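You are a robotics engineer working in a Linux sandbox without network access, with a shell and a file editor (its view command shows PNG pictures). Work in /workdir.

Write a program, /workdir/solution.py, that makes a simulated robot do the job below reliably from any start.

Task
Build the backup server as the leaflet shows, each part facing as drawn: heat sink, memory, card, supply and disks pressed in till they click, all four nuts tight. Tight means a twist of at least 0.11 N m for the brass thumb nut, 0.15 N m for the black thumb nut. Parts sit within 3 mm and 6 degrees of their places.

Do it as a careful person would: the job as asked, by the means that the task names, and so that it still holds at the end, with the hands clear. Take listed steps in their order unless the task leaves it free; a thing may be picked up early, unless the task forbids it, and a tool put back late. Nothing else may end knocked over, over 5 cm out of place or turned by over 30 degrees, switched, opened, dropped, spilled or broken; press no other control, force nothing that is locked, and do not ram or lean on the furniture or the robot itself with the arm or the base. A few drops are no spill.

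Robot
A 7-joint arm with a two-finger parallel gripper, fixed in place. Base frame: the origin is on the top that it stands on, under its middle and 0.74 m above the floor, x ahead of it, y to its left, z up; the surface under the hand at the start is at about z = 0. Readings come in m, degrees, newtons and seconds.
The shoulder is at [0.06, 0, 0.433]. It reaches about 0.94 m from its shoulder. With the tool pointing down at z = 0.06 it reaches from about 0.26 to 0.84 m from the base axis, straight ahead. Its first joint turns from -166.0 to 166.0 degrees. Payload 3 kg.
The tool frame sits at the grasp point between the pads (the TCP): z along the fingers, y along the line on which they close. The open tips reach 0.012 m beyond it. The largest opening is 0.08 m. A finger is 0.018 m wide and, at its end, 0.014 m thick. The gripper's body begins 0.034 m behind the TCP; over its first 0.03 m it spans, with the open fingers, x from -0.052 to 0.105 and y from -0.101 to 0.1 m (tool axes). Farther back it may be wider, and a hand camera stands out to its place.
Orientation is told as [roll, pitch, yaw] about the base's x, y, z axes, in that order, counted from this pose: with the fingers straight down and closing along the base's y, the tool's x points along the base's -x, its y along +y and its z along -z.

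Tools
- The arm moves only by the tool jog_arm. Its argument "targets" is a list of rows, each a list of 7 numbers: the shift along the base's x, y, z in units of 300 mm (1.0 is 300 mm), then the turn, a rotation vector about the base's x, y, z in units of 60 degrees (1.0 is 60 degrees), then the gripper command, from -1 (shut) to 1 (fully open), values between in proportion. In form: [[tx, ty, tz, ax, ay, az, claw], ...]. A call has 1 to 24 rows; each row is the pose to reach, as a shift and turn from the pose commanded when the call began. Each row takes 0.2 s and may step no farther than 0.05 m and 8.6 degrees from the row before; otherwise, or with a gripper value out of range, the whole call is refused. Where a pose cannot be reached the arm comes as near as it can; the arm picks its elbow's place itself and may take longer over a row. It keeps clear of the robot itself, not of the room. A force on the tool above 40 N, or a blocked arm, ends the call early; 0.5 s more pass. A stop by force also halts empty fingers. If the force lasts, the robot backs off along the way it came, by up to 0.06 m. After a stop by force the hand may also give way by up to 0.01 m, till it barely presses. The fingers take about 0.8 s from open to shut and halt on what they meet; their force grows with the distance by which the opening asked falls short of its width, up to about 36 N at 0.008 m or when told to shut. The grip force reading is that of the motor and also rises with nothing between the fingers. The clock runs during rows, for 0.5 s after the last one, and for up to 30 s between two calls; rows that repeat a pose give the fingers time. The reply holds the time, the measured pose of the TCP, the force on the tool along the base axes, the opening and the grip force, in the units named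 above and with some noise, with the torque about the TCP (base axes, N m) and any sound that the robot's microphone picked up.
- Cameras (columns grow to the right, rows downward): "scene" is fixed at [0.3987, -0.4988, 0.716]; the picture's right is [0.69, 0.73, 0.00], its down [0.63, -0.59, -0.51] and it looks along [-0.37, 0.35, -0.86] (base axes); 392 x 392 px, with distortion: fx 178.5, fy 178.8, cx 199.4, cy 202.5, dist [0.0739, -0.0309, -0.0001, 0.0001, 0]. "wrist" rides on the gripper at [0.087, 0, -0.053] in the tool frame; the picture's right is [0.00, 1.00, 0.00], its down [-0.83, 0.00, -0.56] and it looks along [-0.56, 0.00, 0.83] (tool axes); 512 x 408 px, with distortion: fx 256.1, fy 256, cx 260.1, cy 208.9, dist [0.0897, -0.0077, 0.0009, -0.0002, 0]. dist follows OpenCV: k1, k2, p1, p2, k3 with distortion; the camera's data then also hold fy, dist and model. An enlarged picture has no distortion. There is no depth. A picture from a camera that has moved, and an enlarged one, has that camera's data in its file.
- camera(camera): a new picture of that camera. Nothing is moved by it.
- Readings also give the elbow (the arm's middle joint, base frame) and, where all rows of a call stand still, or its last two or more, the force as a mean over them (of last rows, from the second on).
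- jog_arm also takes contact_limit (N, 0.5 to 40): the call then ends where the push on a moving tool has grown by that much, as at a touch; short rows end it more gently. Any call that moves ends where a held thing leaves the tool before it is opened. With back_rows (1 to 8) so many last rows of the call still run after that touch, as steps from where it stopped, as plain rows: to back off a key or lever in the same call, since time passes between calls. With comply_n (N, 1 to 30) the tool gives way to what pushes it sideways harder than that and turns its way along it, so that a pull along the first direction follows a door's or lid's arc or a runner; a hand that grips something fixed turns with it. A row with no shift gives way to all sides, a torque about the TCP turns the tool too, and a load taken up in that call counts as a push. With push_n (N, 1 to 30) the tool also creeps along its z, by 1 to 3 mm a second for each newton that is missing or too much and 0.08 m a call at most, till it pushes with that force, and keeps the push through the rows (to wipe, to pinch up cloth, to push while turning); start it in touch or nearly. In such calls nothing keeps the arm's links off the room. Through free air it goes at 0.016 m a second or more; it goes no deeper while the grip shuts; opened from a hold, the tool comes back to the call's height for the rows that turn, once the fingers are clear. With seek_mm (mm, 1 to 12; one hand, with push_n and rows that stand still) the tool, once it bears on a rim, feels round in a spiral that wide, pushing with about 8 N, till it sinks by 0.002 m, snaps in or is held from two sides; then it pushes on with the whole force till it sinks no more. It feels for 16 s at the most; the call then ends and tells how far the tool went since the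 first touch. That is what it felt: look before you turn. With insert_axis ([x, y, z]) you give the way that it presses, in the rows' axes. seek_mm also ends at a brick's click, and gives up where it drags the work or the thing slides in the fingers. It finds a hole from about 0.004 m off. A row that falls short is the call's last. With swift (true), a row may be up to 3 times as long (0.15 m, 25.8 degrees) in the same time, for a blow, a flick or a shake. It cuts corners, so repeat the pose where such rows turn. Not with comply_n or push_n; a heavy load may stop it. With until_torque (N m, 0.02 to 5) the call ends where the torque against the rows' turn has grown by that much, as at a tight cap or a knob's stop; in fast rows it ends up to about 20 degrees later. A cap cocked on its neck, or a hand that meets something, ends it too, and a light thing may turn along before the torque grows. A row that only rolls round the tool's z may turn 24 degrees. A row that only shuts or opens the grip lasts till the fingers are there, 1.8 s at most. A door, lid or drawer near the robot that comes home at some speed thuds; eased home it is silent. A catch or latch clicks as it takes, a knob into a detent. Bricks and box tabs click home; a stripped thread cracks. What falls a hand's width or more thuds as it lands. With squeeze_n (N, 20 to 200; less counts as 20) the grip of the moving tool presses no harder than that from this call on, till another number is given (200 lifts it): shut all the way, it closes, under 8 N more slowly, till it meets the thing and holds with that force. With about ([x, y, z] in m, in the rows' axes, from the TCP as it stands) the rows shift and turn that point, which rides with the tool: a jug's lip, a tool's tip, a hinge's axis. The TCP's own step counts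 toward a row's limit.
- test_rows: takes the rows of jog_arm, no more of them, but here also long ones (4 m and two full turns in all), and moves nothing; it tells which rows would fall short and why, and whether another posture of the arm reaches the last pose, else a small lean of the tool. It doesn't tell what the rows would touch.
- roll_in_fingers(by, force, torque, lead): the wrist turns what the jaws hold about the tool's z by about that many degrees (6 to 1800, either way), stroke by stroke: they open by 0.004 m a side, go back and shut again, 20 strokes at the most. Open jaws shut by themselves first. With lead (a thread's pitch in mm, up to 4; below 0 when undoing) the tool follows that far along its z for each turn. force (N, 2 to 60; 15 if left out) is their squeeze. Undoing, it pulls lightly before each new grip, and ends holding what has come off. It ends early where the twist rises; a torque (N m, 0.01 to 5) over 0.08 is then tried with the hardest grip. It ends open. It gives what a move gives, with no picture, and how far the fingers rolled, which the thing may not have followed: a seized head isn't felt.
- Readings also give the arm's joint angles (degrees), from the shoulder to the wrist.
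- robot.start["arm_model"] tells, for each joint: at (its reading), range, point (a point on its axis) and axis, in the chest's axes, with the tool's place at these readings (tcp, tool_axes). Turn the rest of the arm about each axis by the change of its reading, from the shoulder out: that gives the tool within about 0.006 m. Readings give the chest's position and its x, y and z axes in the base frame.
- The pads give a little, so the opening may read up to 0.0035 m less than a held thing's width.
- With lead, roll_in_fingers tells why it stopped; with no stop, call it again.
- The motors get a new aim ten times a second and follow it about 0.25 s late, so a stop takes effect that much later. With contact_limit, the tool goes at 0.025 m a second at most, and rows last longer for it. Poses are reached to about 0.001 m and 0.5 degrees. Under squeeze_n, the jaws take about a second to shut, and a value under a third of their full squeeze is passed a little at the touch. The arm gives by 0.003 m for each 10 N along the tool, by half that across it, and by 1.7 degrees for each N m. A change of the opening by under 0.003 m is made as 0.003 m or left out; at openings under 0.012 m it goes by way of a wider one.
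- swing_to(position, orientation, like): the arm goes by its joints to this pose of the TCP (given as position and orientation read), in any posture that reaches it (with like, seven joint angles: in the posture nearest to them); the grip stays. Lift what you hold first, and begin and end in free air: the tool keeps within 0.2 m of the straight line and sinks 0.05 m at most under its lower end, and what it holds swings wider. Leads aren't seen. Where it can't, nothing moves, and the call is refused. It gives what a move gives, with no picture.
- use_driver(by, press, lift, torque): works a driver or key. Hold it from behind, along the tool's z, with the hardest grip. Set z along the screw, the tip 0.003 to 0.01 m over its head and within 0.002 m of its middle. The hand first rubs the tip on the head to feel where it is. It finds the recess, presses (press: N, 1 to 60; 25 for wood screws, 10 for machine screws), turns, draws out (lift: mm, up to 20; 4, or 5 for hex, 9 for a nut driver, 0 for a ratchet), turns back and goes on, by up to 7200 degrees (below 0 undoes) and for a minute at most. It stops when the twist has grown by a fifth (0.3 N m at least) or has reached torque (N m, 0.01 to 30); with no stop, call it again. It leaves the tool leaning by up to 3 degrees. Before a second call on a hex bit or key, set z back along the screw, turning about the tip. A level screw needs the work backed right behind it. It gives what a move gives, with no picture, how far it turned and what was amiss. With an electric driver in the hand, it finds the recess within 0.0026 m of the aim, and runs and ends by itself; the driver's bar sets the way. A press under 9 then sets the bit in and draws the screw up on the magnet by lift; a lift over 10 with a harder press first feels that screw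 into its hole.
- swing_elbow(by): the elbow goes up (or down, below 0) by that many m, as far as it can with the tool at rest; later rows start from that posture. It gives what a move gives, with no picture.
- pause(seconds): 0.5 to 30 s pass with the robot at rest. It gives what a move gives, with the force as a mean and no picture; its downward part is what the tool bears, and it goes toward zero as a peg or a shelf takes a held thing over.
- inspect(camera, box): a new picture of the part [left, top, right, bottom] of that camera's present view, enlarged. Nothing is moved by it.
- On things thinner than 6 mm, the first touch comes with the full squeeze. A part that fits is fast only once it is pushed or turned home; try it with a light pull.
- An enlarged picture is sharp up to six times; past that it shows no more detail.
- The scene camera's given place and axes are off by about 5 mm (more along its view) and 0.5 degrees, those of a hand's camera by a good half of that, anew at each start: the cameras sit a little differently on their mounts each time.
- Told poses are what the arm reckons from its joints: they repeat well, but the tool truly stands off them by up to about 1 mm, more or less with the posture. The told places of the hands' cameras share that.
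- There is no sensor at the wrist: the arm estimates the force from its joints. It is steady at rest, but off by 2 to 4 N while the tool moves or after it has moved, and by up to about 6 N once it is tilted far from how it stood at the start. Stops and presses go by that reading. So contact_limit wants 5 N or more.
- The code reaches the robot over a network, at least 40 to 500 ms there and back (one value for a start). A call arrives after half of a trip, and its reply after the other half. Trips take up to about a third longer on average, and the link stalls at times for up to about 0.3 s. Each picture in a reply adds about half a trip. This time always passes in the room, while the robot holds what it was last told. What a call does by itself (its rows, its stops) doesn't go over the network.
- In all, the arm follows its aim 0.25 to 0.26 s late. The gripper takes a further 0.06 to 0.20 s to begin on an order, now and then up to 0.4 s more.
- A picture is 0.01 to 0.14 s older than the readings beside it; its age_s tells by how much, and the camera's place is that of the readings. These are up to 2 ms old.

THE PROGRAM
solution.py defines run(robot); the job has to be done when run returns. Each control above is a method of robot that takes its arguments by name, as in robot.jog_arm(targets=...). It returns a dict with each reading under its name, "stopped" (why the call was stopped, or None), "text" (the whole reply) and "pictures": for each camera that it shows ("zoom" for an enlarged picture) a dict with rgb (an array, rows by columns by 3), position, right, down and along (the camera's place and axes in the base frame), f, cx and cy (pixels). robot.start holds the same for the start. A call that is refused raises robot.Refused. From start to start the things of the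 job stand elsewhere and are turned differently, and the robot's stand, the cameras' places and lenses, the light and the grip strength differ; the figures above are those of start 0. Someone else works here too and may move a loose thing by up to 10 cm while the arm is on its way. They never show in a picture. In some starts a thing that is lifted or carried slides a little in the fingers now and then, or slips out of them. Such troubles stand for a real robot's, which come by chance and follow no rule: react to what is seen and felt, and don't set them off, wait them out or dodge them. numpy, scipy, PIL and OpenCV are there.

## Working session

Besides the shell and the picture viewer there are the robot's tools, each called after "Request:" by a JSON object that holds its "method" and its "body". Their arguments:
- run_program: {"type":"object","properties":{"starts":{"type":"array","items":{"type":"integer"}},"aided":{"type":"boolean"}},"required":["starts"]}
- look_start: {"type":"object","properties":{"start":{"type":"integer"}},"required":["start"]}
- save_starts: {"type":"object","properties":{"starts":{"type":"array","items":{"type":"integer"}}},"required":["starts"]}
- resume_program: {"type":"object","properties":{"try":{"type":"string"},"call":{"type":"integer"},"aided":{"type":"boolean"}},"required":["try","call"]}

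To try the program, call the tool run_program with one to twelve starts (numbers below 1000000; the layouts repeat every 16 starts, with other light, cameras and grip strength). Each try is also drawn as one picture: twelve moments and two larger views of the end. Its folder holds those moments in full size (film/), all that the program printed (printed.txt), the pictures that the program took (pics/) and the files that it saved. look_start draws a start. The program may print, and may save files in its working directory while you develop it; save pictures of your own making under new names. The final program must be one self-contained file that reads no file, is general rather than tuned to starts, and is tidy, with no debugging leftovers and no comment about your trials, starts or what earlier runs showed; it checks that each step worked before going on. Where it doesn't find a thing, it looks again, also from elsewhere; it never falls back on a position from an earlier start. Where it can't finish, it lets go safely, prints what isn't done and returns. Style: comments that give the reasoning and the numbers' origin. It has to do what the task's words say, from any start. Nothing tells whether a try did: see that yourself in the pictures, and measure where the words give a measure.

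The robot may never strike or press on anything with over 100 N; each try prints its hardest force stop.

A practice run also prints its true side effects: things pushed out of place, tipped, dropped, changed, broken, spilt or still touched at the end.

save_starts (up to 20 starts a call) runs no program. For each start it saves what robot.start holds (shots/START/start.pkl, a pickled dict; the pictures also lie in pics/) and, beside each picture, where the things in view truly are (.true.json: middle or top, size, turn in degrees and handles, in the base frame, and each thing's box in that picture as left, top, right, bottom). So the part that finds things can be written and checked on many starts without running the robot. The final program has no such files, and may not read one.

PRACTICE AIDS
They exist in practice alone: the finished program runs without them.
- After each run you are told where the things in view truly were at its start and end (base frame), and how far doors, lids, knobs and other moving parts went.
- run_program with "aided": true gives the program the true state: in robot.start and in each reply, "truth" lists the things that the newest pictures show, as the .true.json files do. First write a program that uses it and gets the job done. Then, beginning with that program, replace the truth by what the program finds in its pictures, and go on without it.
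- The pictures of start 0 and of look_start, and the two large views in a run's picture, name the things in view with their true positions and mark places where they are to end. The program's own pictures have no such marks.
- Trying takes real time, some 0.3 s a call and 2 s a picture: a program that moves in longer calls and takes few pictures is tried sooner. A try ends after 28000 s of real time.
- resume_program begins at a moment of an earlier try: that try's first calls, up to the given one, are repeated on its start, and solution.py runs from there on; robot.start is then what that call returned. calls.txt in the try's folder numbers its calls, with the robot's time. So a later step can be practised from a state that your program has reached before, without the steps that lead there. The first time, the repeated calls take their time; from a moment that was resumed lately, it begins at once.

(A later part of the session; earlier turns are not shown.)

```bash
cd /workdir && cat src/60_building.py src/70_main.py; for s in 10 12 14 3 11 15; do echo "=== $s"; grep -E "^(STEP|DROP|FAILED|TROUBLE)" runs/038_start$s/log.txt | grep -v "forced drop" | cut -c1-110 | sed 's/ True [0-9]*$//; s/ False [0-9]*$//' | tr '\n' ';' | sed 's/STEP/\nSTEP/g' | grep -E "FAILED|TROUBLE"; done
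```

```text
# ---------------------------------------------------------------------------------------------------------------------
# Building, in the leaflet's order
# ---------------------------------------------------------------------------------------------------------------------

ATTEMPTS = 10  # at each step
PITCH = {BRASS_NUT: 0.8 * MM, BLACK_NUT: 1 * MM}  # M5 and M6
TIGHT = {BRASS_NUT: 0.11, BLACK_NUT: 0.15}  # N m, from the task
TORQUE_DOUBT = 0.16  # N m; the arm's estimate wanders by up to this much


class Step:
    """A part's seat in the frame of its base. `entry` is how far above that it first meets a rim or stud, and `slack`
    how far above it a light push leaves it (mm)."""

    def __init__(self, kind, base, place, height, entry, slack=0, clicks=False):
        self.kind, self.base, self.seat = kind, base, at(*place, height)
        self.entry, self.slack, self.clicks = entry * MM, slack * MM, clicks
        self.thing, self.done = None, False


def leaflet_steps():
    return ([Step(BOARD, CHASSIS, BOARD_PLACE, STANDOFF, 15)]
            + [Step(BRASS_NUT, BOARD, hole, BOARD_TOP, 12, 5) for hole in HOLES]
            + [Step(PROCESSOR, BOARD, SOCKET, BOARD_TOP, 12, 2.5)]  # the fingertips come to rest on the socket's rim
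            + [Step(HEAT_SINK, BOARD, SOCKET, BOARD_TOP + 6, 6, 2, True)]
            + [Step(MEMORY, BOARD, slot, BOARD_TOP, 7, 8, True) for slot in MEMORY_SLOTS]
            + [Step(CARD, BOARD, CARD_SLOT, BOARD_TOP, 7, 7, True), Step(SUPPLY, CHASSIS, SUPPLY_PLACE, FLOOR, 14, 2, True)]
            + [Step(FAN, CHASSIS, place, FLOOR, 24) for place in FAN_PLACES]
            + [Step(DISKS[colour], CHASSIS, bay, FLOOR, 55, 3, True) for colour, bay in zip(DISK_ORDER, BAYS)]
            + [Step(BAR, CHASSIS, (POSTS[0][0], 0), SHOULDER_OF_POST, 22.3)]
            + [Step(BLACK_NUT, CHASSIS, post, SHOULDER_OF_POST + 10.2, 12.1, 6.2) for post in POSTS])


class Builder(Handler):
    base_is_lost = False

    def base(self, step):
        return next(thing for thing in self.scene.things if thing.kind is step.base)

    def seat(self, step):
        return self.base(step).pose @ step.seat

    def look_at_base(self, step):
        """Measures the chassis or the board round a seat, and moves all that is built so far along with it."""
        base, scene = self.base(step), self.scene
        view = scene.close_up(self.seat(step).t[None], 0.045 + step.kind.shape.radius)
        near, far = (fit(base.kind.shape, base.pose, [view], (shift, shift, 0.7, 0.2, 0.2, shift / 3), Pose(step.seat.t))
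                     for shift in (1.5, 5))
        pose, sureness = far if far[1] > near[1] + 0.05 else near
        LOG("  base", view.name, near[1], far[1], ((pose @ step.seat).t - self.seat(step).t) / MM, turn_between(base.pose.R, pose.R))
        if sureness < 0.33:
            self.base_is_lost = True
            raise Hindered("the " + base.kind.name + " is not seen where it was")
        scene.move_build(pose @ base.pose.inv)

    def press(self, step):
        """Pushes the held part in, ever harder, till it clicks and stays so when the fingers open."""
        arm = self.arm
        # Even a part that has clicked by itself gets a push, for any pull before the fingers open may undo the catch.
        for push in (12, 20, 28, 30, 30):
            arm.run_rows([arm.aim] * 6, push_n=push, insert_axis=[0, 0, -1])
            LOG("  pushed", push, (self.held_pose().t - self.seat(step).t) / MM, arm.force, arm.heard)
            self.check_load()
            if arm.has_clicked:
                arm.set_opening(self.grip.opening(RELEASE))
                if arm.has_clicked:
                    return True
                arm.set_opening(0)
        return False

    def insert(self, step, facing, again):
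        """Lines the held part up over its seat and puts it in; returns whether it went home."""
        arm, taken = self.arm, self.taken
        if not self.look_at_load(again):
            raise Hindered("the " + step.kind.name + " is not seen in the fingers")
        self.look_at_base(step)
        goal = self.seat(step) @ facing
        if taken is not self.taken and self.ease_with_load([goal], step.entry)[0] < 0:
            raise Hindered("the " + step.kind.name + " has slid in the fingers")
        arm.settle((goal @ self.grip.tool).shifted((step.entry + 0.004) * Z), self.grip.tool.inv.t)
        arm.heard = ""
        short, allowed = self.lower(goal, 0.002), step.slack + (0.003 if step.clicks else 0.002)
        if not arm.has_clicked and (short > allowed or again and step.clicks):
            short = self.feel_in(goal)
        return short < allowed and (not step.clicks or self.press(step))

    def put_in(self, step):
        arm, scene, kind = self.arm, self.scene, step.kind
        goals = alike(kind, self.seat(step))
        if self.held:
            ease, goal = self.ease_with_load(goals, step.entry)
            if ease < 0.25:  # as good as that is a pose that has failed twice
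                self.put_back()
        if not self.held:
            if kind in scene.missing():
                scene.find_again(kind)
            # A part that lies at the seat or has been dropped may be in the way of the others, so it goes first.
            # Then come those that stand upright, which leaves more room to turn the others over.
            choices = sorted(scene.loose(kind), key=lambda thing: (norm(thing.pose.t - goals[0].t) > 0.05,
                                                                   thing.attempts // 2, not thing.views, thing.pose.tilt > 45))
            choices[0].attempts += 1
            goal = self.fetch(choices[0], goals, step.entry)
        thing, facing, tool = self.held, self.seat(step).inv @ goal, goal @ self.grip.tool
        hover = tool.shifted((step.entry + HOVER) * Z)
        self.come_over(hover, tool)
        for again in (False, True, True):
            if self.insert(step, facing, again):
                break
            arm.go(arm.aim.shifted((hover.t - arm.aim.t) * Z), step=0.005)
        else:
            raise Hindered("the " + kind.name + " does not go in")
        self.release()
        thing.pose = (self.seat(step) @ facing).shifted(step.slack * Z * (kind in PITCH))
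        if step.clicks and not arm.has_clicked:
            raise Trouble("the " + kind.name + " came loose again")
        self.confirm(step, thing)
        self.rise()

    def confirm(self, step, thing):
        """Looks whether a part that was just let go sits in its place; if not, it counts as loose again."""
        scene = self.scene
        for again in (False, True):
            if again:
                scene.go_look(thing.middle, 0.25, 25)
                self.look_at_base(step)
            view = scene.close_up(thing.pose @ step.kind.shape.corners, 0.012)
            pose, sureness = scene.measure(step.kind, thing.pose, [view], (1.2, 1.2, 0.5, 0.5, 0.5, 2))
            LOG("  seated", view.name, sureness, (thing.pose.inv @ pose).t / MM, turn_between(thing.pose.R, pose.R))
            if sureness > 0.4 and norm(pose.t - thing.pose.t) < 0.003:
                break
        else:
            raise Trouble("the " + step.kind.name + " does not sit right")
        thing.pose, thing.fitted, step.thing = pose, True, thing

    def stroke_room(self, nut, grip, clearance):
        """How far (degrees) the hand can turn a nut back and forth from a grip, up to 60 each way."""
        angles = np.arange(0, 61, 2)
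        free = []
        for side in SIDES:
            things, body = clearance.gaps(*stack([nut @ at(0, 0, 0, side * angle) @ grip.tool for angle in angles]))
            free.append(np.argmin(np.r_[(things > 0.0015) & (body > 0.002), False]) - 1)
        return 2 * min(free)

    def turning_grip(self, nut, way, clearance):
        """The grip that allows the longest strokes on a nut with some way to go down, and half their length."""
        best, choice, down = -math.inf, None, nut.pose.shifted(-way * Z)
        for grip in self.grips[nut.kind]:
            if 5 - grip.cost / 2 < best:
                break
            room = self.stroke_room(down, grip, clearance) if grip.tool.R[2, 2] < -0.6 else 0
            tool = nut.pose @ grip.tool
            cost = grip.cost / 2 + norm(turn_between(self.arm.aim.R, tool.R)) / 900

            def merit(ease):
                return 3 * math.log(room, 60) + ease - cost

            ease = self.ease(tool, clearance) if room >= 8 and merit(2) > best else -1
            while room >= 8 and ease > 0 and merit(ease) > best:
                tools = [tool] + [down @ at(0, 0, 0, side * room) @ grip.tool for side in (1, 0, -1)]
                if clearance.joint_room(tools) > 3 and self.is_reached(tools, tool @ BACK, self.travelling(None, None, clearance.opening)):
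                    best, choice = merit(ease), (grip, room)
                    break
                room *= 0.7
        if not choice:
            raise Trouble("no room to turn the " + nut.kind.name)
        LOG("turning", best, "cost", choice[0].cost, "lean", round(math.degrees(math.asin(0.999999 * choice[0].tool.R[2, 0]))), "yaw", round(Pose(R=nut.pose.R @ choice[0].tool.R @ DOWN).yaw), "room", choice[1])
        return choice

    def way_to_go(self, step):
        """Measures a nut on its stud; returns how far it is above its seat."""
        nut = step.thing
        self.look_at_base(step)
        view = self.scene.close_up(nut.pose @ nut.kind.shape.corners, 0.012)
        pose, sureness = self.scene.measure(nut.kind, nut.pose, [view], (0.8, 0.8, 2, 0.05, 0.05, 0.05))
        LOG("  nut", view.name, sureness, (pose.t - self.seat(step).t) / MM)
        if sureness < 0.35:
            raise Hindered("the " + nut.kind.name + " is not seen on its stud")
        nut.pose = pose
        return max((pose.t - self.seat(step).t)[2], 0)

    def strokes(self, nut, grip, room, way):
        """Takes a nut and gives it a series of strokes; yields how far each went and whether it ended by torque."""
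        arm, opening = self.arm, self.arm.opening

        def tool(angle, height=0.0):
            return nut.pose @ Pose(height * Z, rot(2, angle)) @ grip.tool

        def arc(first, last, height=0.0):
            return [tool(angle, height) for angle in np.linspace(first, last, 2 + int(abs(last - first) / 8.4))]

        arm.settle(tool(0) @ Pose(-0.015 * Z))
        angle = 0
        try:
            if arm.follow([tool(0).shifted(arm.aim.t - arm.pose.t)], step=0.004, contact_limit=TOUCH):
                raise Hindered("the fingers met something beside the " + nut.kind.name)
            for _ in range(16):  # then it is time to look again, for the chassis may creep
                back = [arm.aim] + arc(angle, room) + [tool(room)] * 2  # open, turn back, wait, shut
                stopped = arm.run_rows(back, [opening] * (len(back) - 1) + [0])
                angle = -turn_between(arm.pose.R, tool(0).R)[2]
                if stopped:  # letting go of a nut under strain can jolt the arm
                    arm.set_opening(opening)
                    continue
                if abs(arm.width - grip.width) > 0.004:
                    raise Hindered("the fingers did not close on the " + nut.kind.name)
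                before = arm.pose
                stopped = arm.run_rows(arc(room, -room, -0.0005)[1:], until_torque=TIGHT[nut.kind] + TORQUE_DOUBT)
                stroke, by_torque = -turn_between(before.R, arm.pose.R)[2], "torque" in (stopped or "")
                LOG("   ", 0, round(stroke), arm.reply["wrist_torque"][2], arm.force, arm.width / MM, stopped and stopped[:60])
                sunk = min(stroke / 360 * PITCH[nut.kind], way)
                angle, way, nut.pose = angle - stroke, way - sunk, nut.pose.shifted(-sunk * Z)
                if stopped and not by_torque and stroke < room:
                    raise Hindered("the arm stopped in a stroke: " + stopped)
                yield stroke, by_torque
        finally:
            arm.set_opening(opening)
            arm.run_rows(arc(angle, 0))
            self.back_off()

    def tighten(self, step):
        """Runs a nut down stroke by stroke, till it resists with well over the twist that is asked."""
        nut, opening = step.thing, self.grips[step.kind][0].opening(7 * MM)
        way = max((nut.pose.t - self.seat(step).t)[2], 0)
        nut.pose = Pose(nut.pose.t, rot(2, nut.pose.yaw))
        grip, room = self.turning_grip(nut, way, Clearance(self.scene.obstacles(nut), opening))
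        tools = [nut.pose @ Pose(height * Z, rot(2, angle)) @ grip.tool
                 for height, angle in ((0, 0), (0, room), (0, -room), (-way, -room), (-way, room))]
        self.arm.set_opening(opening)
        self.come_over(tools[0] @ BACK, *tools)
        # The torque reading is noisy, so the work ends only when six of eight strokes stop by it, or two turns beyond
        # the reckoned way: then the pads have been slipping on a seated nut, which at the full squeeze takes 0.15 N m
        # or more on a brass nut and 0.2 N m or more on a black one.
        left, stops = way / PITCH[nut.kind] * 360 + 720, []
        while left > 0 and sum(stops[-8:]) < 6:
            count = len(stops)
            with contextlib.closing(self.strokes(nut, grip, room, self.way_to_go(step))) as series:
                for stroke, by_torque in series:
                    left -= stroke
                    stops.append(by_torque)
                    if left <= 0 or sum(stops[-8:]) >= 6:
                        break
            if len(stops) == count:
                raise Hindered("the hand cannot turn about the " + nut.kind.name)
        # A height shows best from the side.
        if self.way_to_go(step) > 0.001 and not (self.scene.go_look(nut.middle, 0.24, 35) and self.way_to_go(step) < 0.0015):
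            raise Trouble("the " + nut.kind.name + " is not down on its seat yet")
        self.rise()

    def recover(self):
        """Gets the hand clear after trouble, and takes in what has changed."""
        if self.has_dropped():
            self.held.pose = self.held_pose()
            self.scene.lose(self.held)
            self.held = None
        self.rise()
        if self.base_is_lost:
            if self.held:
                self.put_back()
            self.scene.move_build(self.scene.find_chassis()[0] @ self.scene.chassis.pose.inv)
            self.base_is_lost = False

    def give_up(self):
        """Puts down what the hand holds and gets it clear."""
        try:
            self.recover()
            if self.held:
                self.put_back()
        except (Trouble, self.arm.robot.Refused) as trouble:
            print("The hand may not be clear:", trouble)

    def do(self, step):
        for attempt in range(ATTEMPTS):
            try:
                if attempt:
                    self.recover()
                if not step.thing:
                    self.put_in(step)
                if step.kind in PITCH:
                    self.tighten(step)
                step.done = True
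                return
            except Lost:
                raise
            except (Trouble, self.arm.robot.Refused) as trouble:
                print(f"{step.kind.name}: {trouble}")
                LOG("TROUBLE", _calls[0], trouble)
                if isinstance(trouble, Hindered) and self.intent and not self.has_dropped():
                    self.failures.append(self.intent)
        raise Trouble("gave up on the " + step.kind.name)


def review(scene, steps):
    """Looks over the finished server; returns the steps whose parts are seen to be out of place."""
    wrong = []
    for x in (-80, 70):
        scene.go_look(scene.chassis.pose @ (np.array([x, 0, 50]) * MM), 0.27)
        for step in steps:
            thing = step.thing
            if abs((scene.chassis.pose.inv @ thing.middle)[0] / MM - x) > 75 or thing.kind is PROCESSOR:
                continue
            view = scene.close_up(thing.pose @ thing.kind.shape.corners, 0.012)
            if view.cover(thing.kind.shape, thing.pose) > 0.3:
                pose, sureness = scene.measure(thing.kind, thing.pose, [view], (1.5, 1.5, 1, 1, 1, 2))
                LOG("  review", thing.kind.name, view.name, sureness, (pose.t - thing.pose.t) / MM)
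                if sureness < 0.25 or norm(pose.t - thing.pose.t) > 0.0045:
                    wrong.append(step)
    return wrong


def run(robot):
    scene = Scene(Arm(robot))
    builder, steps, doubtful = Builder(scene), leaflet_steps(), []
    try:
        scene.set_up()
        scene.survey()
        for step in steps:
            builder.do(step)
        doubtful = review(scene, steps)
    except (Trouble, robot.Refused) as trouble:
        print("Stopped:", trouble)
        builder.give_up()
    left = [step.kind.name for step in steps if not step.done]
    print("Not done: " + ", ".join(left) if left else "The server is built.")
    if doubtful:
        print("Not seen in place at the end: " + ", ".join(step.kind.name for step in doubtful))
=== 10
STEP 0 mainboard;TROUBLE 105 the part slipped out of the fingers;TROUBLE 142 the part slipped out of the fingers;
=== 12
STEP 13 blue disk;TROUBLE 546 the blue disk does not come down where it should;TROUBLE 586 found no clear way to [ 0.391 -0.175  0.152];
STEP 15 orange disk;DROP 817 [ 415.3 -293.1  135.6];TROUBLE 876 the orange disk does not come down where it should;
STEP 16 blue disk;FAILED 16 the blue disk is not to be found;
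STEP 17 clamp bar;TROUBLE 1251 the clamp bar does not go in;TROUBLE 1261 the clamp bar has slid in the fingers;TROUBLE 1309 the clamp bar is no longer where it was;TROUBLE 1375 found no clear way to [0.354 0.435 0.176];TROUBLE 1387 found no clear way to [0.366 0.494 0.134];TROUBLE 1388 found no clear way to [0.366 0.494 0.134];FAILED 17 gave up on the clamp bar;
=== 14
STEP 4 heat sink;DROP 471 [200.7 218.5 115.1];TROUBLE 587 the arm stopped on its way: out of reach;TROUBLE 720 the heat sink does not go in;TROUBLE 768 the heat sink does not go in;TROUBLE 841 the heat sink has slid in the fingers;TROUBLE 909 the heat sink has slid in the fingers;FAILED 4 gave up on the heat sink;
STEP 7 card;DROP 1018 [225.4 174.8 121.3];FAILED 7 the card is not to be found;
STEP 8 power supply;DROP 1412 [349.   77.6 238. ];TROUBLE 1447 no grip suits the power supply;TROUBLE 1447 no grip suits the power supply;TROUBLE 1447 no grip suits the power supply;TROUBLE 1447 no grip suits the power supply;TROUBLE 1447 no grip suits the power supply;FAILED 8 gave up on the power supply;
=== 3
STEP 8 power supply;DROP 166 [ 336.4 -159.5  236.4];FAILED 8 the power supply is not to be found;
STEP 14 blue disk;TROUBLE 779 the arm stopped on its way: stopped in row 4: the force on the tool passed its limit at 57 N (the ;DROP 801 [ 385.4 -278.4  209.2];
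STEP 18 black thumb nut;DROP 1134 [  73.7 -368.5   91.9];TROUBLE 1202 the arm stopped on its way: stopped in row 3: the arm was blocked (arm near the robot's body); th;
=== 11
STEP 0 mainboard;TROUBLE 93 the mainboard is no longer where it was;
STEP 8 power supply;DROP 156 [ 186.5 -298.8  100. ];TROUBLE 332 no grip suits the power supply;TROUBLE 447 no grip suits the power supply;TROUBLE 576 no grip suits the power supply;TROUBLE 712 no grip suits the power supply;TROUBLE 858 no grip suits the power supply;FAILED 8 gave up on the power supply;
STEP 14 blue disk;DROP 1100 [ 403.1 -255.9  274.5];TROUBLE 1173 the fingers met something beside the blue disk;
STEP 15 orange disk;FAILED 15 the orange disk is not to be found;
STEP 19 black thumb nut;DROP 1708 [  85.7 -390.9   86.5];FAILED 19 the black thumb nut is not to be found;
=== 15
STEP 3 processor;DROP 290 [271.6 330.8  96.7];TROUBLE 334 the processor is no longer where it was;
STEP 5 memory module;DROP 477 [347.3 241.3 110.5];TROUBLE 504 no grip suits the memory module;TROUBLE 504 no grip suits the memory module;
STEP 6 memory module;TROUBLE 559 the fingers did not close on the memory module;TROUBLE 572 the fingers met something beside the memory module;TROUBLE 589 the fingers did not close on the memory module;TROUBLE 611 the fingers met something beside the memory module;TROUBLE 627 the fingers did not close on the memory module;TROUBLE 657 the memory module is no longer where it was;FAILED 6 gave up on the memory module;
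```

View /workdir/runs/038_start5/film.png

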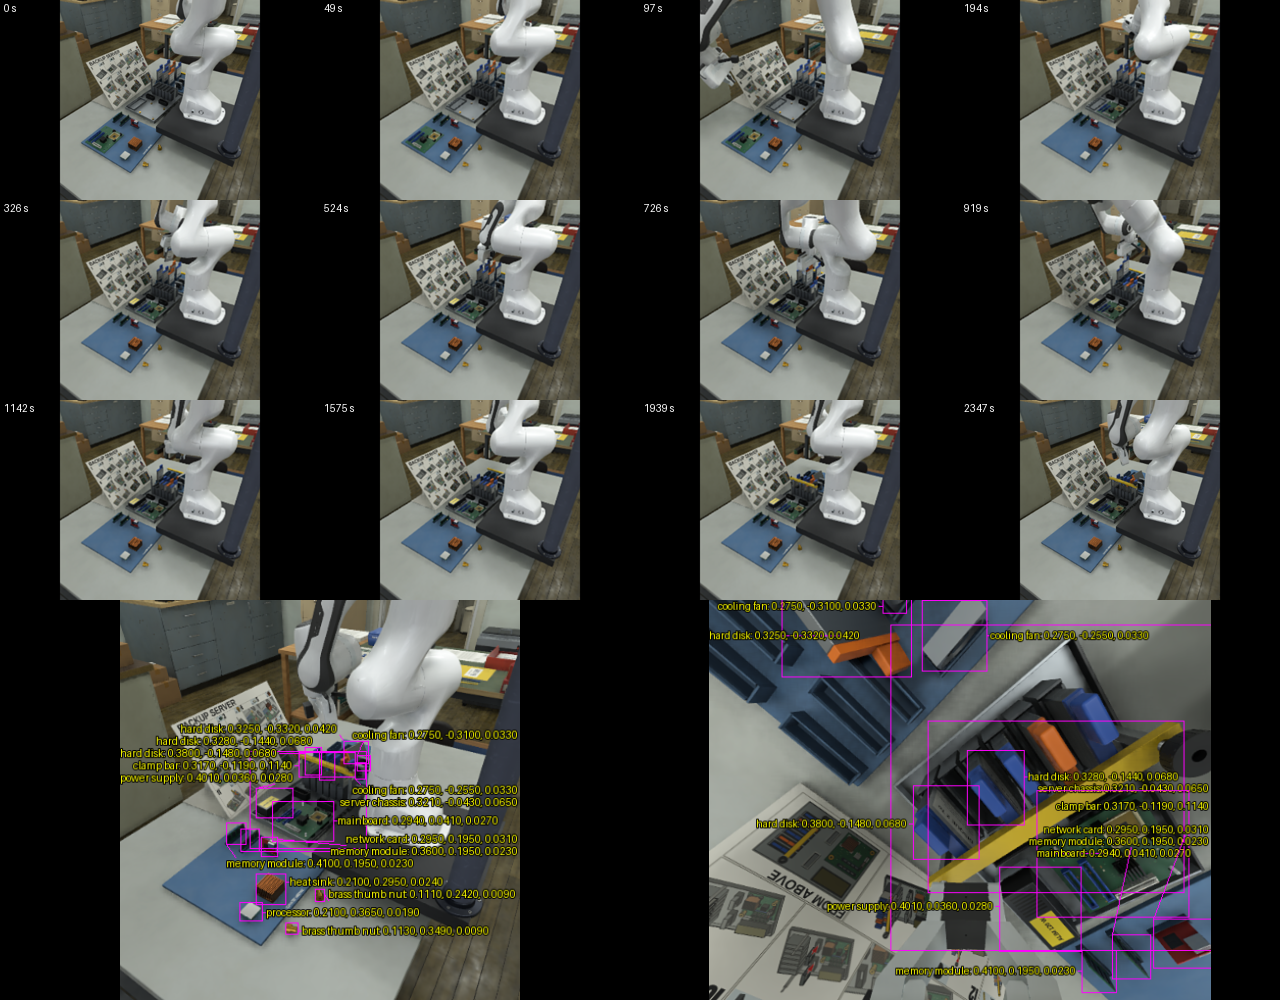

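```bash
cd /workdir && ls runs/038_start5 | head -30; ls runs/038_start5/film; cat dev/lib.py | head -80; cat dev/show.py
```

```text
calls.txt
cp_0.txt
cp_11.txt
cp_12.txt
cp_13.txt
cp_14.txt
cp_15.txt
cp_16.txt
cp_17.txt
cp_18.txt
cp_19.txt
cp_8.txt
cp_s.txt
film
film.png
log.txt
pics
printed.txt
solution.py
trace.txt
v001.pkl
v002.pkl
v003.pkl
v004.pkl
v005.pkl
v006.pkl
v007.pkl
v008.pkl
v009.pkl
v010.pkl
00_0s.png
01_49s.png
02_97s.png
03_194s.png
04_326s.png
05_524s.png
06_726s.png
07_919s.png
08_1142s.png
09_1575s.png
10_1939s.png
11_2347s.png
import glob, pickle, sys, time
for _f in sorted(glob.glob('/workdir/src/*.py')): exec(compile(open(_f).read(), _f, 'exec'))
np.set_printoptions(suppress=True, linewidth=200, precision=3)
def hand_screen(width):
    b=fingers(width); return Shape([(c,h+0.0015,False,None) for c,h in zip(b.centres,b.halves)])
def loadview(f, mount=Pose()):
    r=pickle.load(open(f,'rb')); p=r['pictures']; p=p.get('zoom') or p.get('wrist')
    v=View(p,mount); v.name=f.split('/')[-1][:-4]
    if 'tool' in r: v.tool=Pose(*r['tool']); v.screens=[(hand_screen(r['width_']),v.tool)]
    return v
def overlay(v, items, scale=1, gamma=0.7, n=1500):
    im=(255*(v.rgb[:,:,::-1]/255.)**gamma).astype(np.uint8)
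    im=cv2.resize(im,None,fx=scale,fy=scale,interpolation=cv2.INTER_CUBIC)
    for shape,pose in items:
        pts,tg=along(*v.edge_samples(shape,pose,n))
        if not len(pts): continue
        px=v.project(pose@pts); o,s=v.nearest_edges(px,v.normals(pose@pts,tg@pose.R.T),4)
        good=(abs(o[:,8])<1.0)&(s[:,8]>0.3)
        for q,g in zip((px+0.5)*scale-0.5,good):
            cv2.circle(im,(int(round(q[0]*16)),int(round(q[1]*16))),10,(0,255,0) if g else (255,0,255),-1,cv2.LINE_AA,4)
    cv2.putText(im,getattr(v,'name',''),(3,12),0,0.45,(0,255,255))
    return im
def tile(ims, cols, out='/tmp/m.png'):
    h=max(i.shape[0] for i in ims); w=max(i.shape[1] for i in ims); rows=-(-len(ims)//cols)
    W=np.zeros((rows*h,cols*w,3),np.uint8)
    for k,i in enumerate(ims): W[k//cols*h:k//cols*h+i.shape[0],k%cols*w:k%cols*w+i.shape[1]]=i
    cv2.imwrite(out,W)
import json
NAMES={'server chassis':CHASSIS,'mainboard':BOARD,'processor':PROCESSOR,'cooling fan':FAN,'clamp bar':BAR,'brass thumb nut':BRASS_NUT,'heat sink':HEAT_SINK,'memory module':MEMORY,'network card':CARD,'power supply':SUPPLY,'hard disk':DISKS['blue'],'black thumb nut':BLACK_NUT}
def truth(s):
    th={}
    for f in glob.glob(f'/workdir/shots/{s%16}/pics/*.true.json'):
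        for t in json.load(open(f))['things']: th[(t['name'],tuple(t['centre']))]=t
    return list(th.values())
def rectify(v,pose,xr,yr,res):
    xs=np.arange(xr[0],xr[1],res); ys=np.arange(yr[1],yr[0],-res); P=np.stack([*np.meshgrid(xs,ys),np.zeros((len(ys),len(xs)))],-1)*MM
    return cv2.remap(np.ascontiguousarray(v.rgb[:,:,::-1]),v.project(pose@P).astype(np.float32),None,cv2.INTER_LINEAR)
def LOG(*a): print(*[("%.2f" % x if isinstance(x, float) else x) for x in a])
BYNAME={k.name:k for k in KINDS+[CHASSIS]}
def unpack_fixture(x):
    k,t,R=x
    return Thing(HOLDERS[BYNAME[k]] if isinstance(k,str) else fixture(*k,(0,8)),Pose(t,R))
def loadv(f):
    r=pickle.load(open(f,'rb')); R=r['told'][1]
    pic=dict(rgb=cv2.imdecode(r['rgb'],1),position=r['told'][0],right=R[:,0],down=R[:,1],along=R[:,2],f=r['f'],cx=r['centre'][0]+0.2,cy=r['centre'][1]+0.2)
    tool=Pose(*r['tool']); things=[Thing(BYNAME[n],Pose(t,R)) for n,t,R in r['things']]
    v=View(pic,Pose(*r['mount']),[(hand_screen(r['width']),tool)]+[(t.kind.shape,t.pose) for t in things],r['white']); v.name=f.split('/')[-1][:-4]; v.tool=tool; v.things=things; v.truth=r.get('truth'); v.fixtures=[unpack_fixture(x) for x in r.get('fixtures',[])]; v.screens+=[(t.kind.shape,t.pose) for t in v.fixtures]; v.width=r['width']
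    return v
def offline_scene(v):
    s=Scene.__new__(Scene); s.things=list(v.things); s.sketches={}; s.fixtures=list(v.fixtures); s.mat_spots=[]; s.lost=[]; s.chassis=next(t for t in s.things if t.kind is CHASSIS); s.leaflet=Thing(LEAFLET,s.chassis.pose@at(0,140,0)); s.white=v.white
    return s
class FakeArm:
    q=np.array([0,20,0,130,0,30,0.]); opening=0.03; width=0.03; aim=pose=Pose([.4,0,.3],DOWN); random=np.random.default_rng(0)
def load_state(run,name):
    st=eval(open(f'/workdir/runs/{run}/cp_{name}.txt').read()); s=Scene.__new__(Scene); s.arm=FakeArm(); s.things=[]; s.lost=[]; s.fixtures=[unpack_fixture(x) for x in st.get('fixtures',[])]; s.sketches={}
    for n,p,f in st['things']: s.things.append(Thing(BYNAME[n],Pose(*p))); s.things[-1].fitted=f
    s.chassis=s.things[0]; s.leaflet=Thing(LEAFLET,Pose(*st['leaflet'])); s.camera=Pose(*st['camera']); s.mount=Pose(*st['mount']); s.white=np.array(st['white'])
    return s
def scatter(x,y,c,lim,title='',size=(560,380),text=False):
    im=np.full((size[1],size[0],3),255,np.uint8); x=np.array(x,float); y=np.array(y,float)
    fx=lambda v:45+(v-x.min())/(np.ptp(x)+1e-9)*(size[0]-65); fy=lambda v:size[1]-25-(v-y.min())/(np.ptp(y)+1e-9)*(size[1]-50)
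    col=cv2.applyColorMap(np.clip((np.array(c)-lim[0])/(lim[1]-lim[0])*255,0,255).astype(np.uint8)[:,None],cv2.COLORMAP_JET)[:,0]
    for v in np.linspace(x.min(),x.max(),7): cv2.putText(im,'%.0f'%v,(int(fx(v))-12,size[1]-6),0,0.4,(0,0,0))
    for v in np.linspace(y.min(),y.max(),7): cv2.putText(im,'%.0f'%v,(2,int(fy(v))+4),0,0.4,(0,0,0))
    for a,b,k,v in zip(x,y,col,c):
        if text: cv2.putText(im,'%.0f'%v,(int(fx(a))-8,int(fy(b))+4),0,0.35,tuple(int(0.75*q) for q in k))
        else: cv2.circle(im,(int(fx(a)),int(fy(b))),4,tuple(map(int,k)),-1)
    cv2.putText(im,title,(50,14),0,0.45,(0,0,0)); return im
exec(open('/workdir/dev/lib.py').read())
# usage: show.py run cols scale v... : saved views with the things known at that time drawn in
run=sys.argv[1]; run=sorted(glob.glob('/workdir/runs/*'))[-1].split('/')[-1] if run=='.' else run
ims=[]
for n in sys.argv[4:]:
    v=loadv(f'/workdir/runs/{run}/v{int(n.rstrip("r")):03d}.pkl')
    ims.append(overlay(v,[] if n.endswith('r') else [(t.kind.shape,t.pose) for t in v.things if v.shows(v.project(t.middle),-400)],float(sys.argv[3]),n=500))
tile(ims,int(sys.argv[2]))
```

```bash
cd /workdir && sed -n '/^STEP 15/,/^FAILED 15/p' runs/038_start5/log.txt | cut -c1-170 | head -50; cat dev/debug.py | head -70
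```

```text
STEP 15 orange disk True 18
swing [-164.  -62.  103.  114.   52.   85.  -41.] 0
swing [-30. -21.  24. 170.  10.  52.  -9.] 6
swing [-112.  -22.   86.  156. -152.  -29.   67.] 6
swing [-40. -41. -63. 171. -44.  66.  20.] 6
swing [  -9.   21. -101.  158. -153.  -26.   53.] 6
swing [ 68. -28. -56. 173. -62.  35. -69.] 0
swing [  94.  -30.  -68.  173.  -52.   25. -204.] 4
swing [  76.  -17.  -54.  170.  -51.   16. -140.] 0
swing [  91.   12.  -64.  144. -152.  -24.  -26.] 6
swing [ 22.   1.   7. 152. -18.  31. -57.] 6
swing [ -34.  -12.   76.  162. -149.  -25.   18.] 6
FAILED 15 the orange disk is not to be found


import pickle, time, base64, zlib, re
np.set_printoptions(suppress=True, linewidth=220, precision=2)
_log = open("log.txt", "a")
def LOG(*a):
    print(*[("%.2f" % x if isinstance(x, float) else x) for x in a], file=_log, flush=True)
_shots = [0]; _calls = [0]
_shoot = Scene.shoot; _truth = [None]
def _fixtures(scene):
    return [(next((k.name for k in HOLDERS if HOLDERS[k] is t.kind), None) or (2000 * t.kind.hull.halves[0, :2]).tolist(), t.pose.t.tolist(), t.pose.R.tolist()) for t in scene.fixtures]
def _shoot_saved(self, box):
    view = _shoot(self, box); _shots[0] += 1
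    state = dict(rgb=cv2.imencode(".png", view.rgb)[1], told=(view.told.t, view.told.R), f=view.f, centre=view.centre, mount=(self.mount.t, self.mount.R), white=self.white,
                 tool=(self.arm.pose.t, self.arm.pose.R), width=self.arm.width, things=[(t.kind.name, t.pose.t, t.pose.R) for t in self.things], fixtures=_fixtures(self), truth=_truth[0])
    view.name = "v%03d" % _shots[0]
    pickle.dump(state, open(view.name + ".pkl", "wb"))
    return view
Scene.shoot = _shoot_saved
_trace = open("trace.txt", "a")
class Counted:
    def __init__(self, robot):
        self._robot = robot; self.start = robot.start; self.Refused = robot.Refused
    def __getattr__(self, name):
        def call(**k):
            _calls[0] += 1
            short = {a: b for a, b in k.items() if a not in ("targets", "position", "orientation", "like", "camera")}
            try:
                r = getattr(self._robot, name)(**k)
            except self._robot.Refused as e:
                _calls[0] -= 1; print("--", name, {a: np.round(b, 3).tolist() for a, b in k.items() if a != "targets"}, "REFUSED", e, file=_trace, flush=True); raise
            text = [l for l in r["text"].split("\n") if l and not re.match(r"(time_s|position|orientation|ft_force|wrist_torque|width|grasp_force|joint angles|elbow|chest)", l)]
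            if name == "inspect": _truth[0] = r.get("truth"); print(_calls[0], "v%03d" % (_shots[0] + 1), file=_trace, flush=True)
            elif "position" in r: print(_calls[0], name, len(k.get("targets", [])), short, "t", r["time_s"], np.array(r["position"]) * 1000, r["orientation"], "F", r["ft_force"], "T", r["wrist_torque"], "w", r["width"], r["grasp_force"], ("q %s" % np.round(r["joint angles"]).astype(int)), "|", " / ".join(text).replace("joints allow a turn about the tool's z of", "roll"), file=_trace, flush=True)
            else: print(_calls[0], name, " / ".join(text)[:300], file=_trace, flush=True)
            return r
        return call
_KIND = {k.name: k for k in KINDS + [CHASSIS, LEAFLET]}
def checkpoint(scene, name, builder=None):
    P = lambda p: (p.t.tolist(), p.R.tolist())
    arm = scene.arm
    state = dict(calls=_calls[0], shots=_shots[0], mount=P(scene.mount), white=list(map(float, scene.white)), camera=P(scene.camera), aim=P(arm.aim), opening=arm.opening,
                 lens={k: (np.array(v).tolist() if k != "rgb" else v.shape) for k, v in scene.lens.items() if k in ("rgb", "f", "cx", "cy", "dist")},
                 things=[(t.kind.name, P(t.pose), t.fitted) for t in scene.things], leaflet=P(scene.leaflet.pose), fixtures=_fixtures(scene),
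                 bench=builder and builder.bench and P(builder.bench), steps=builder and [scene.things.index(s.thing) for s in builder.steps if s.thing])
    open("cp_%s.txt" % name, "w").write(repr(state)); LOG("== checkpoint", name, _calls[0], "cpu", time.process_time(), "t", arm.reply["time_s"], "MB", __import__("resource").getrusage(0).ru_maxrss // 1024)
def restore(robot, state):
    _calls[0], _shots[0] = state["calls"], state["shots"]
    if "position" not in robot.start: robot.start = robot.pause(seconds=0.5)
    arm = Arm(robot); arm.opening = state["opening"]; arm.aim = Pose(*state["aim"])
    scene = Scene.__new__(Scene); scene.arm = arm; scene.lens = dict(state["lens"]); scene.lens["rgb"] = np.zeros(state["lens"]["rgb"], np.uint8)
    scene.camera, scene.mount, scene.white = Pose(*state["camera"]), Pose(*state["mount"]), np.array(state["white"])
    scene.things, scene.sketches, scene.lost = [], {}, []
    scene.fixtures = [Thing(HOLDERS[_KIND[k]] if isinstance(k, str) else fixture(*k, (0, 8)), Pose(t, R)) for k, t, R in state.get('fixtures', [])]
    for name, pose, fitted in state["things"]:
        scene.things.append(Thing(_KIND[name], Pose(*pose))); scene.things[-1].fitted = fitted
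    scene.chassis = scene.things[0]; scene.leaflet = Thing(LEAFLET, Pose(*state["leaflet"]))
    return scene
```

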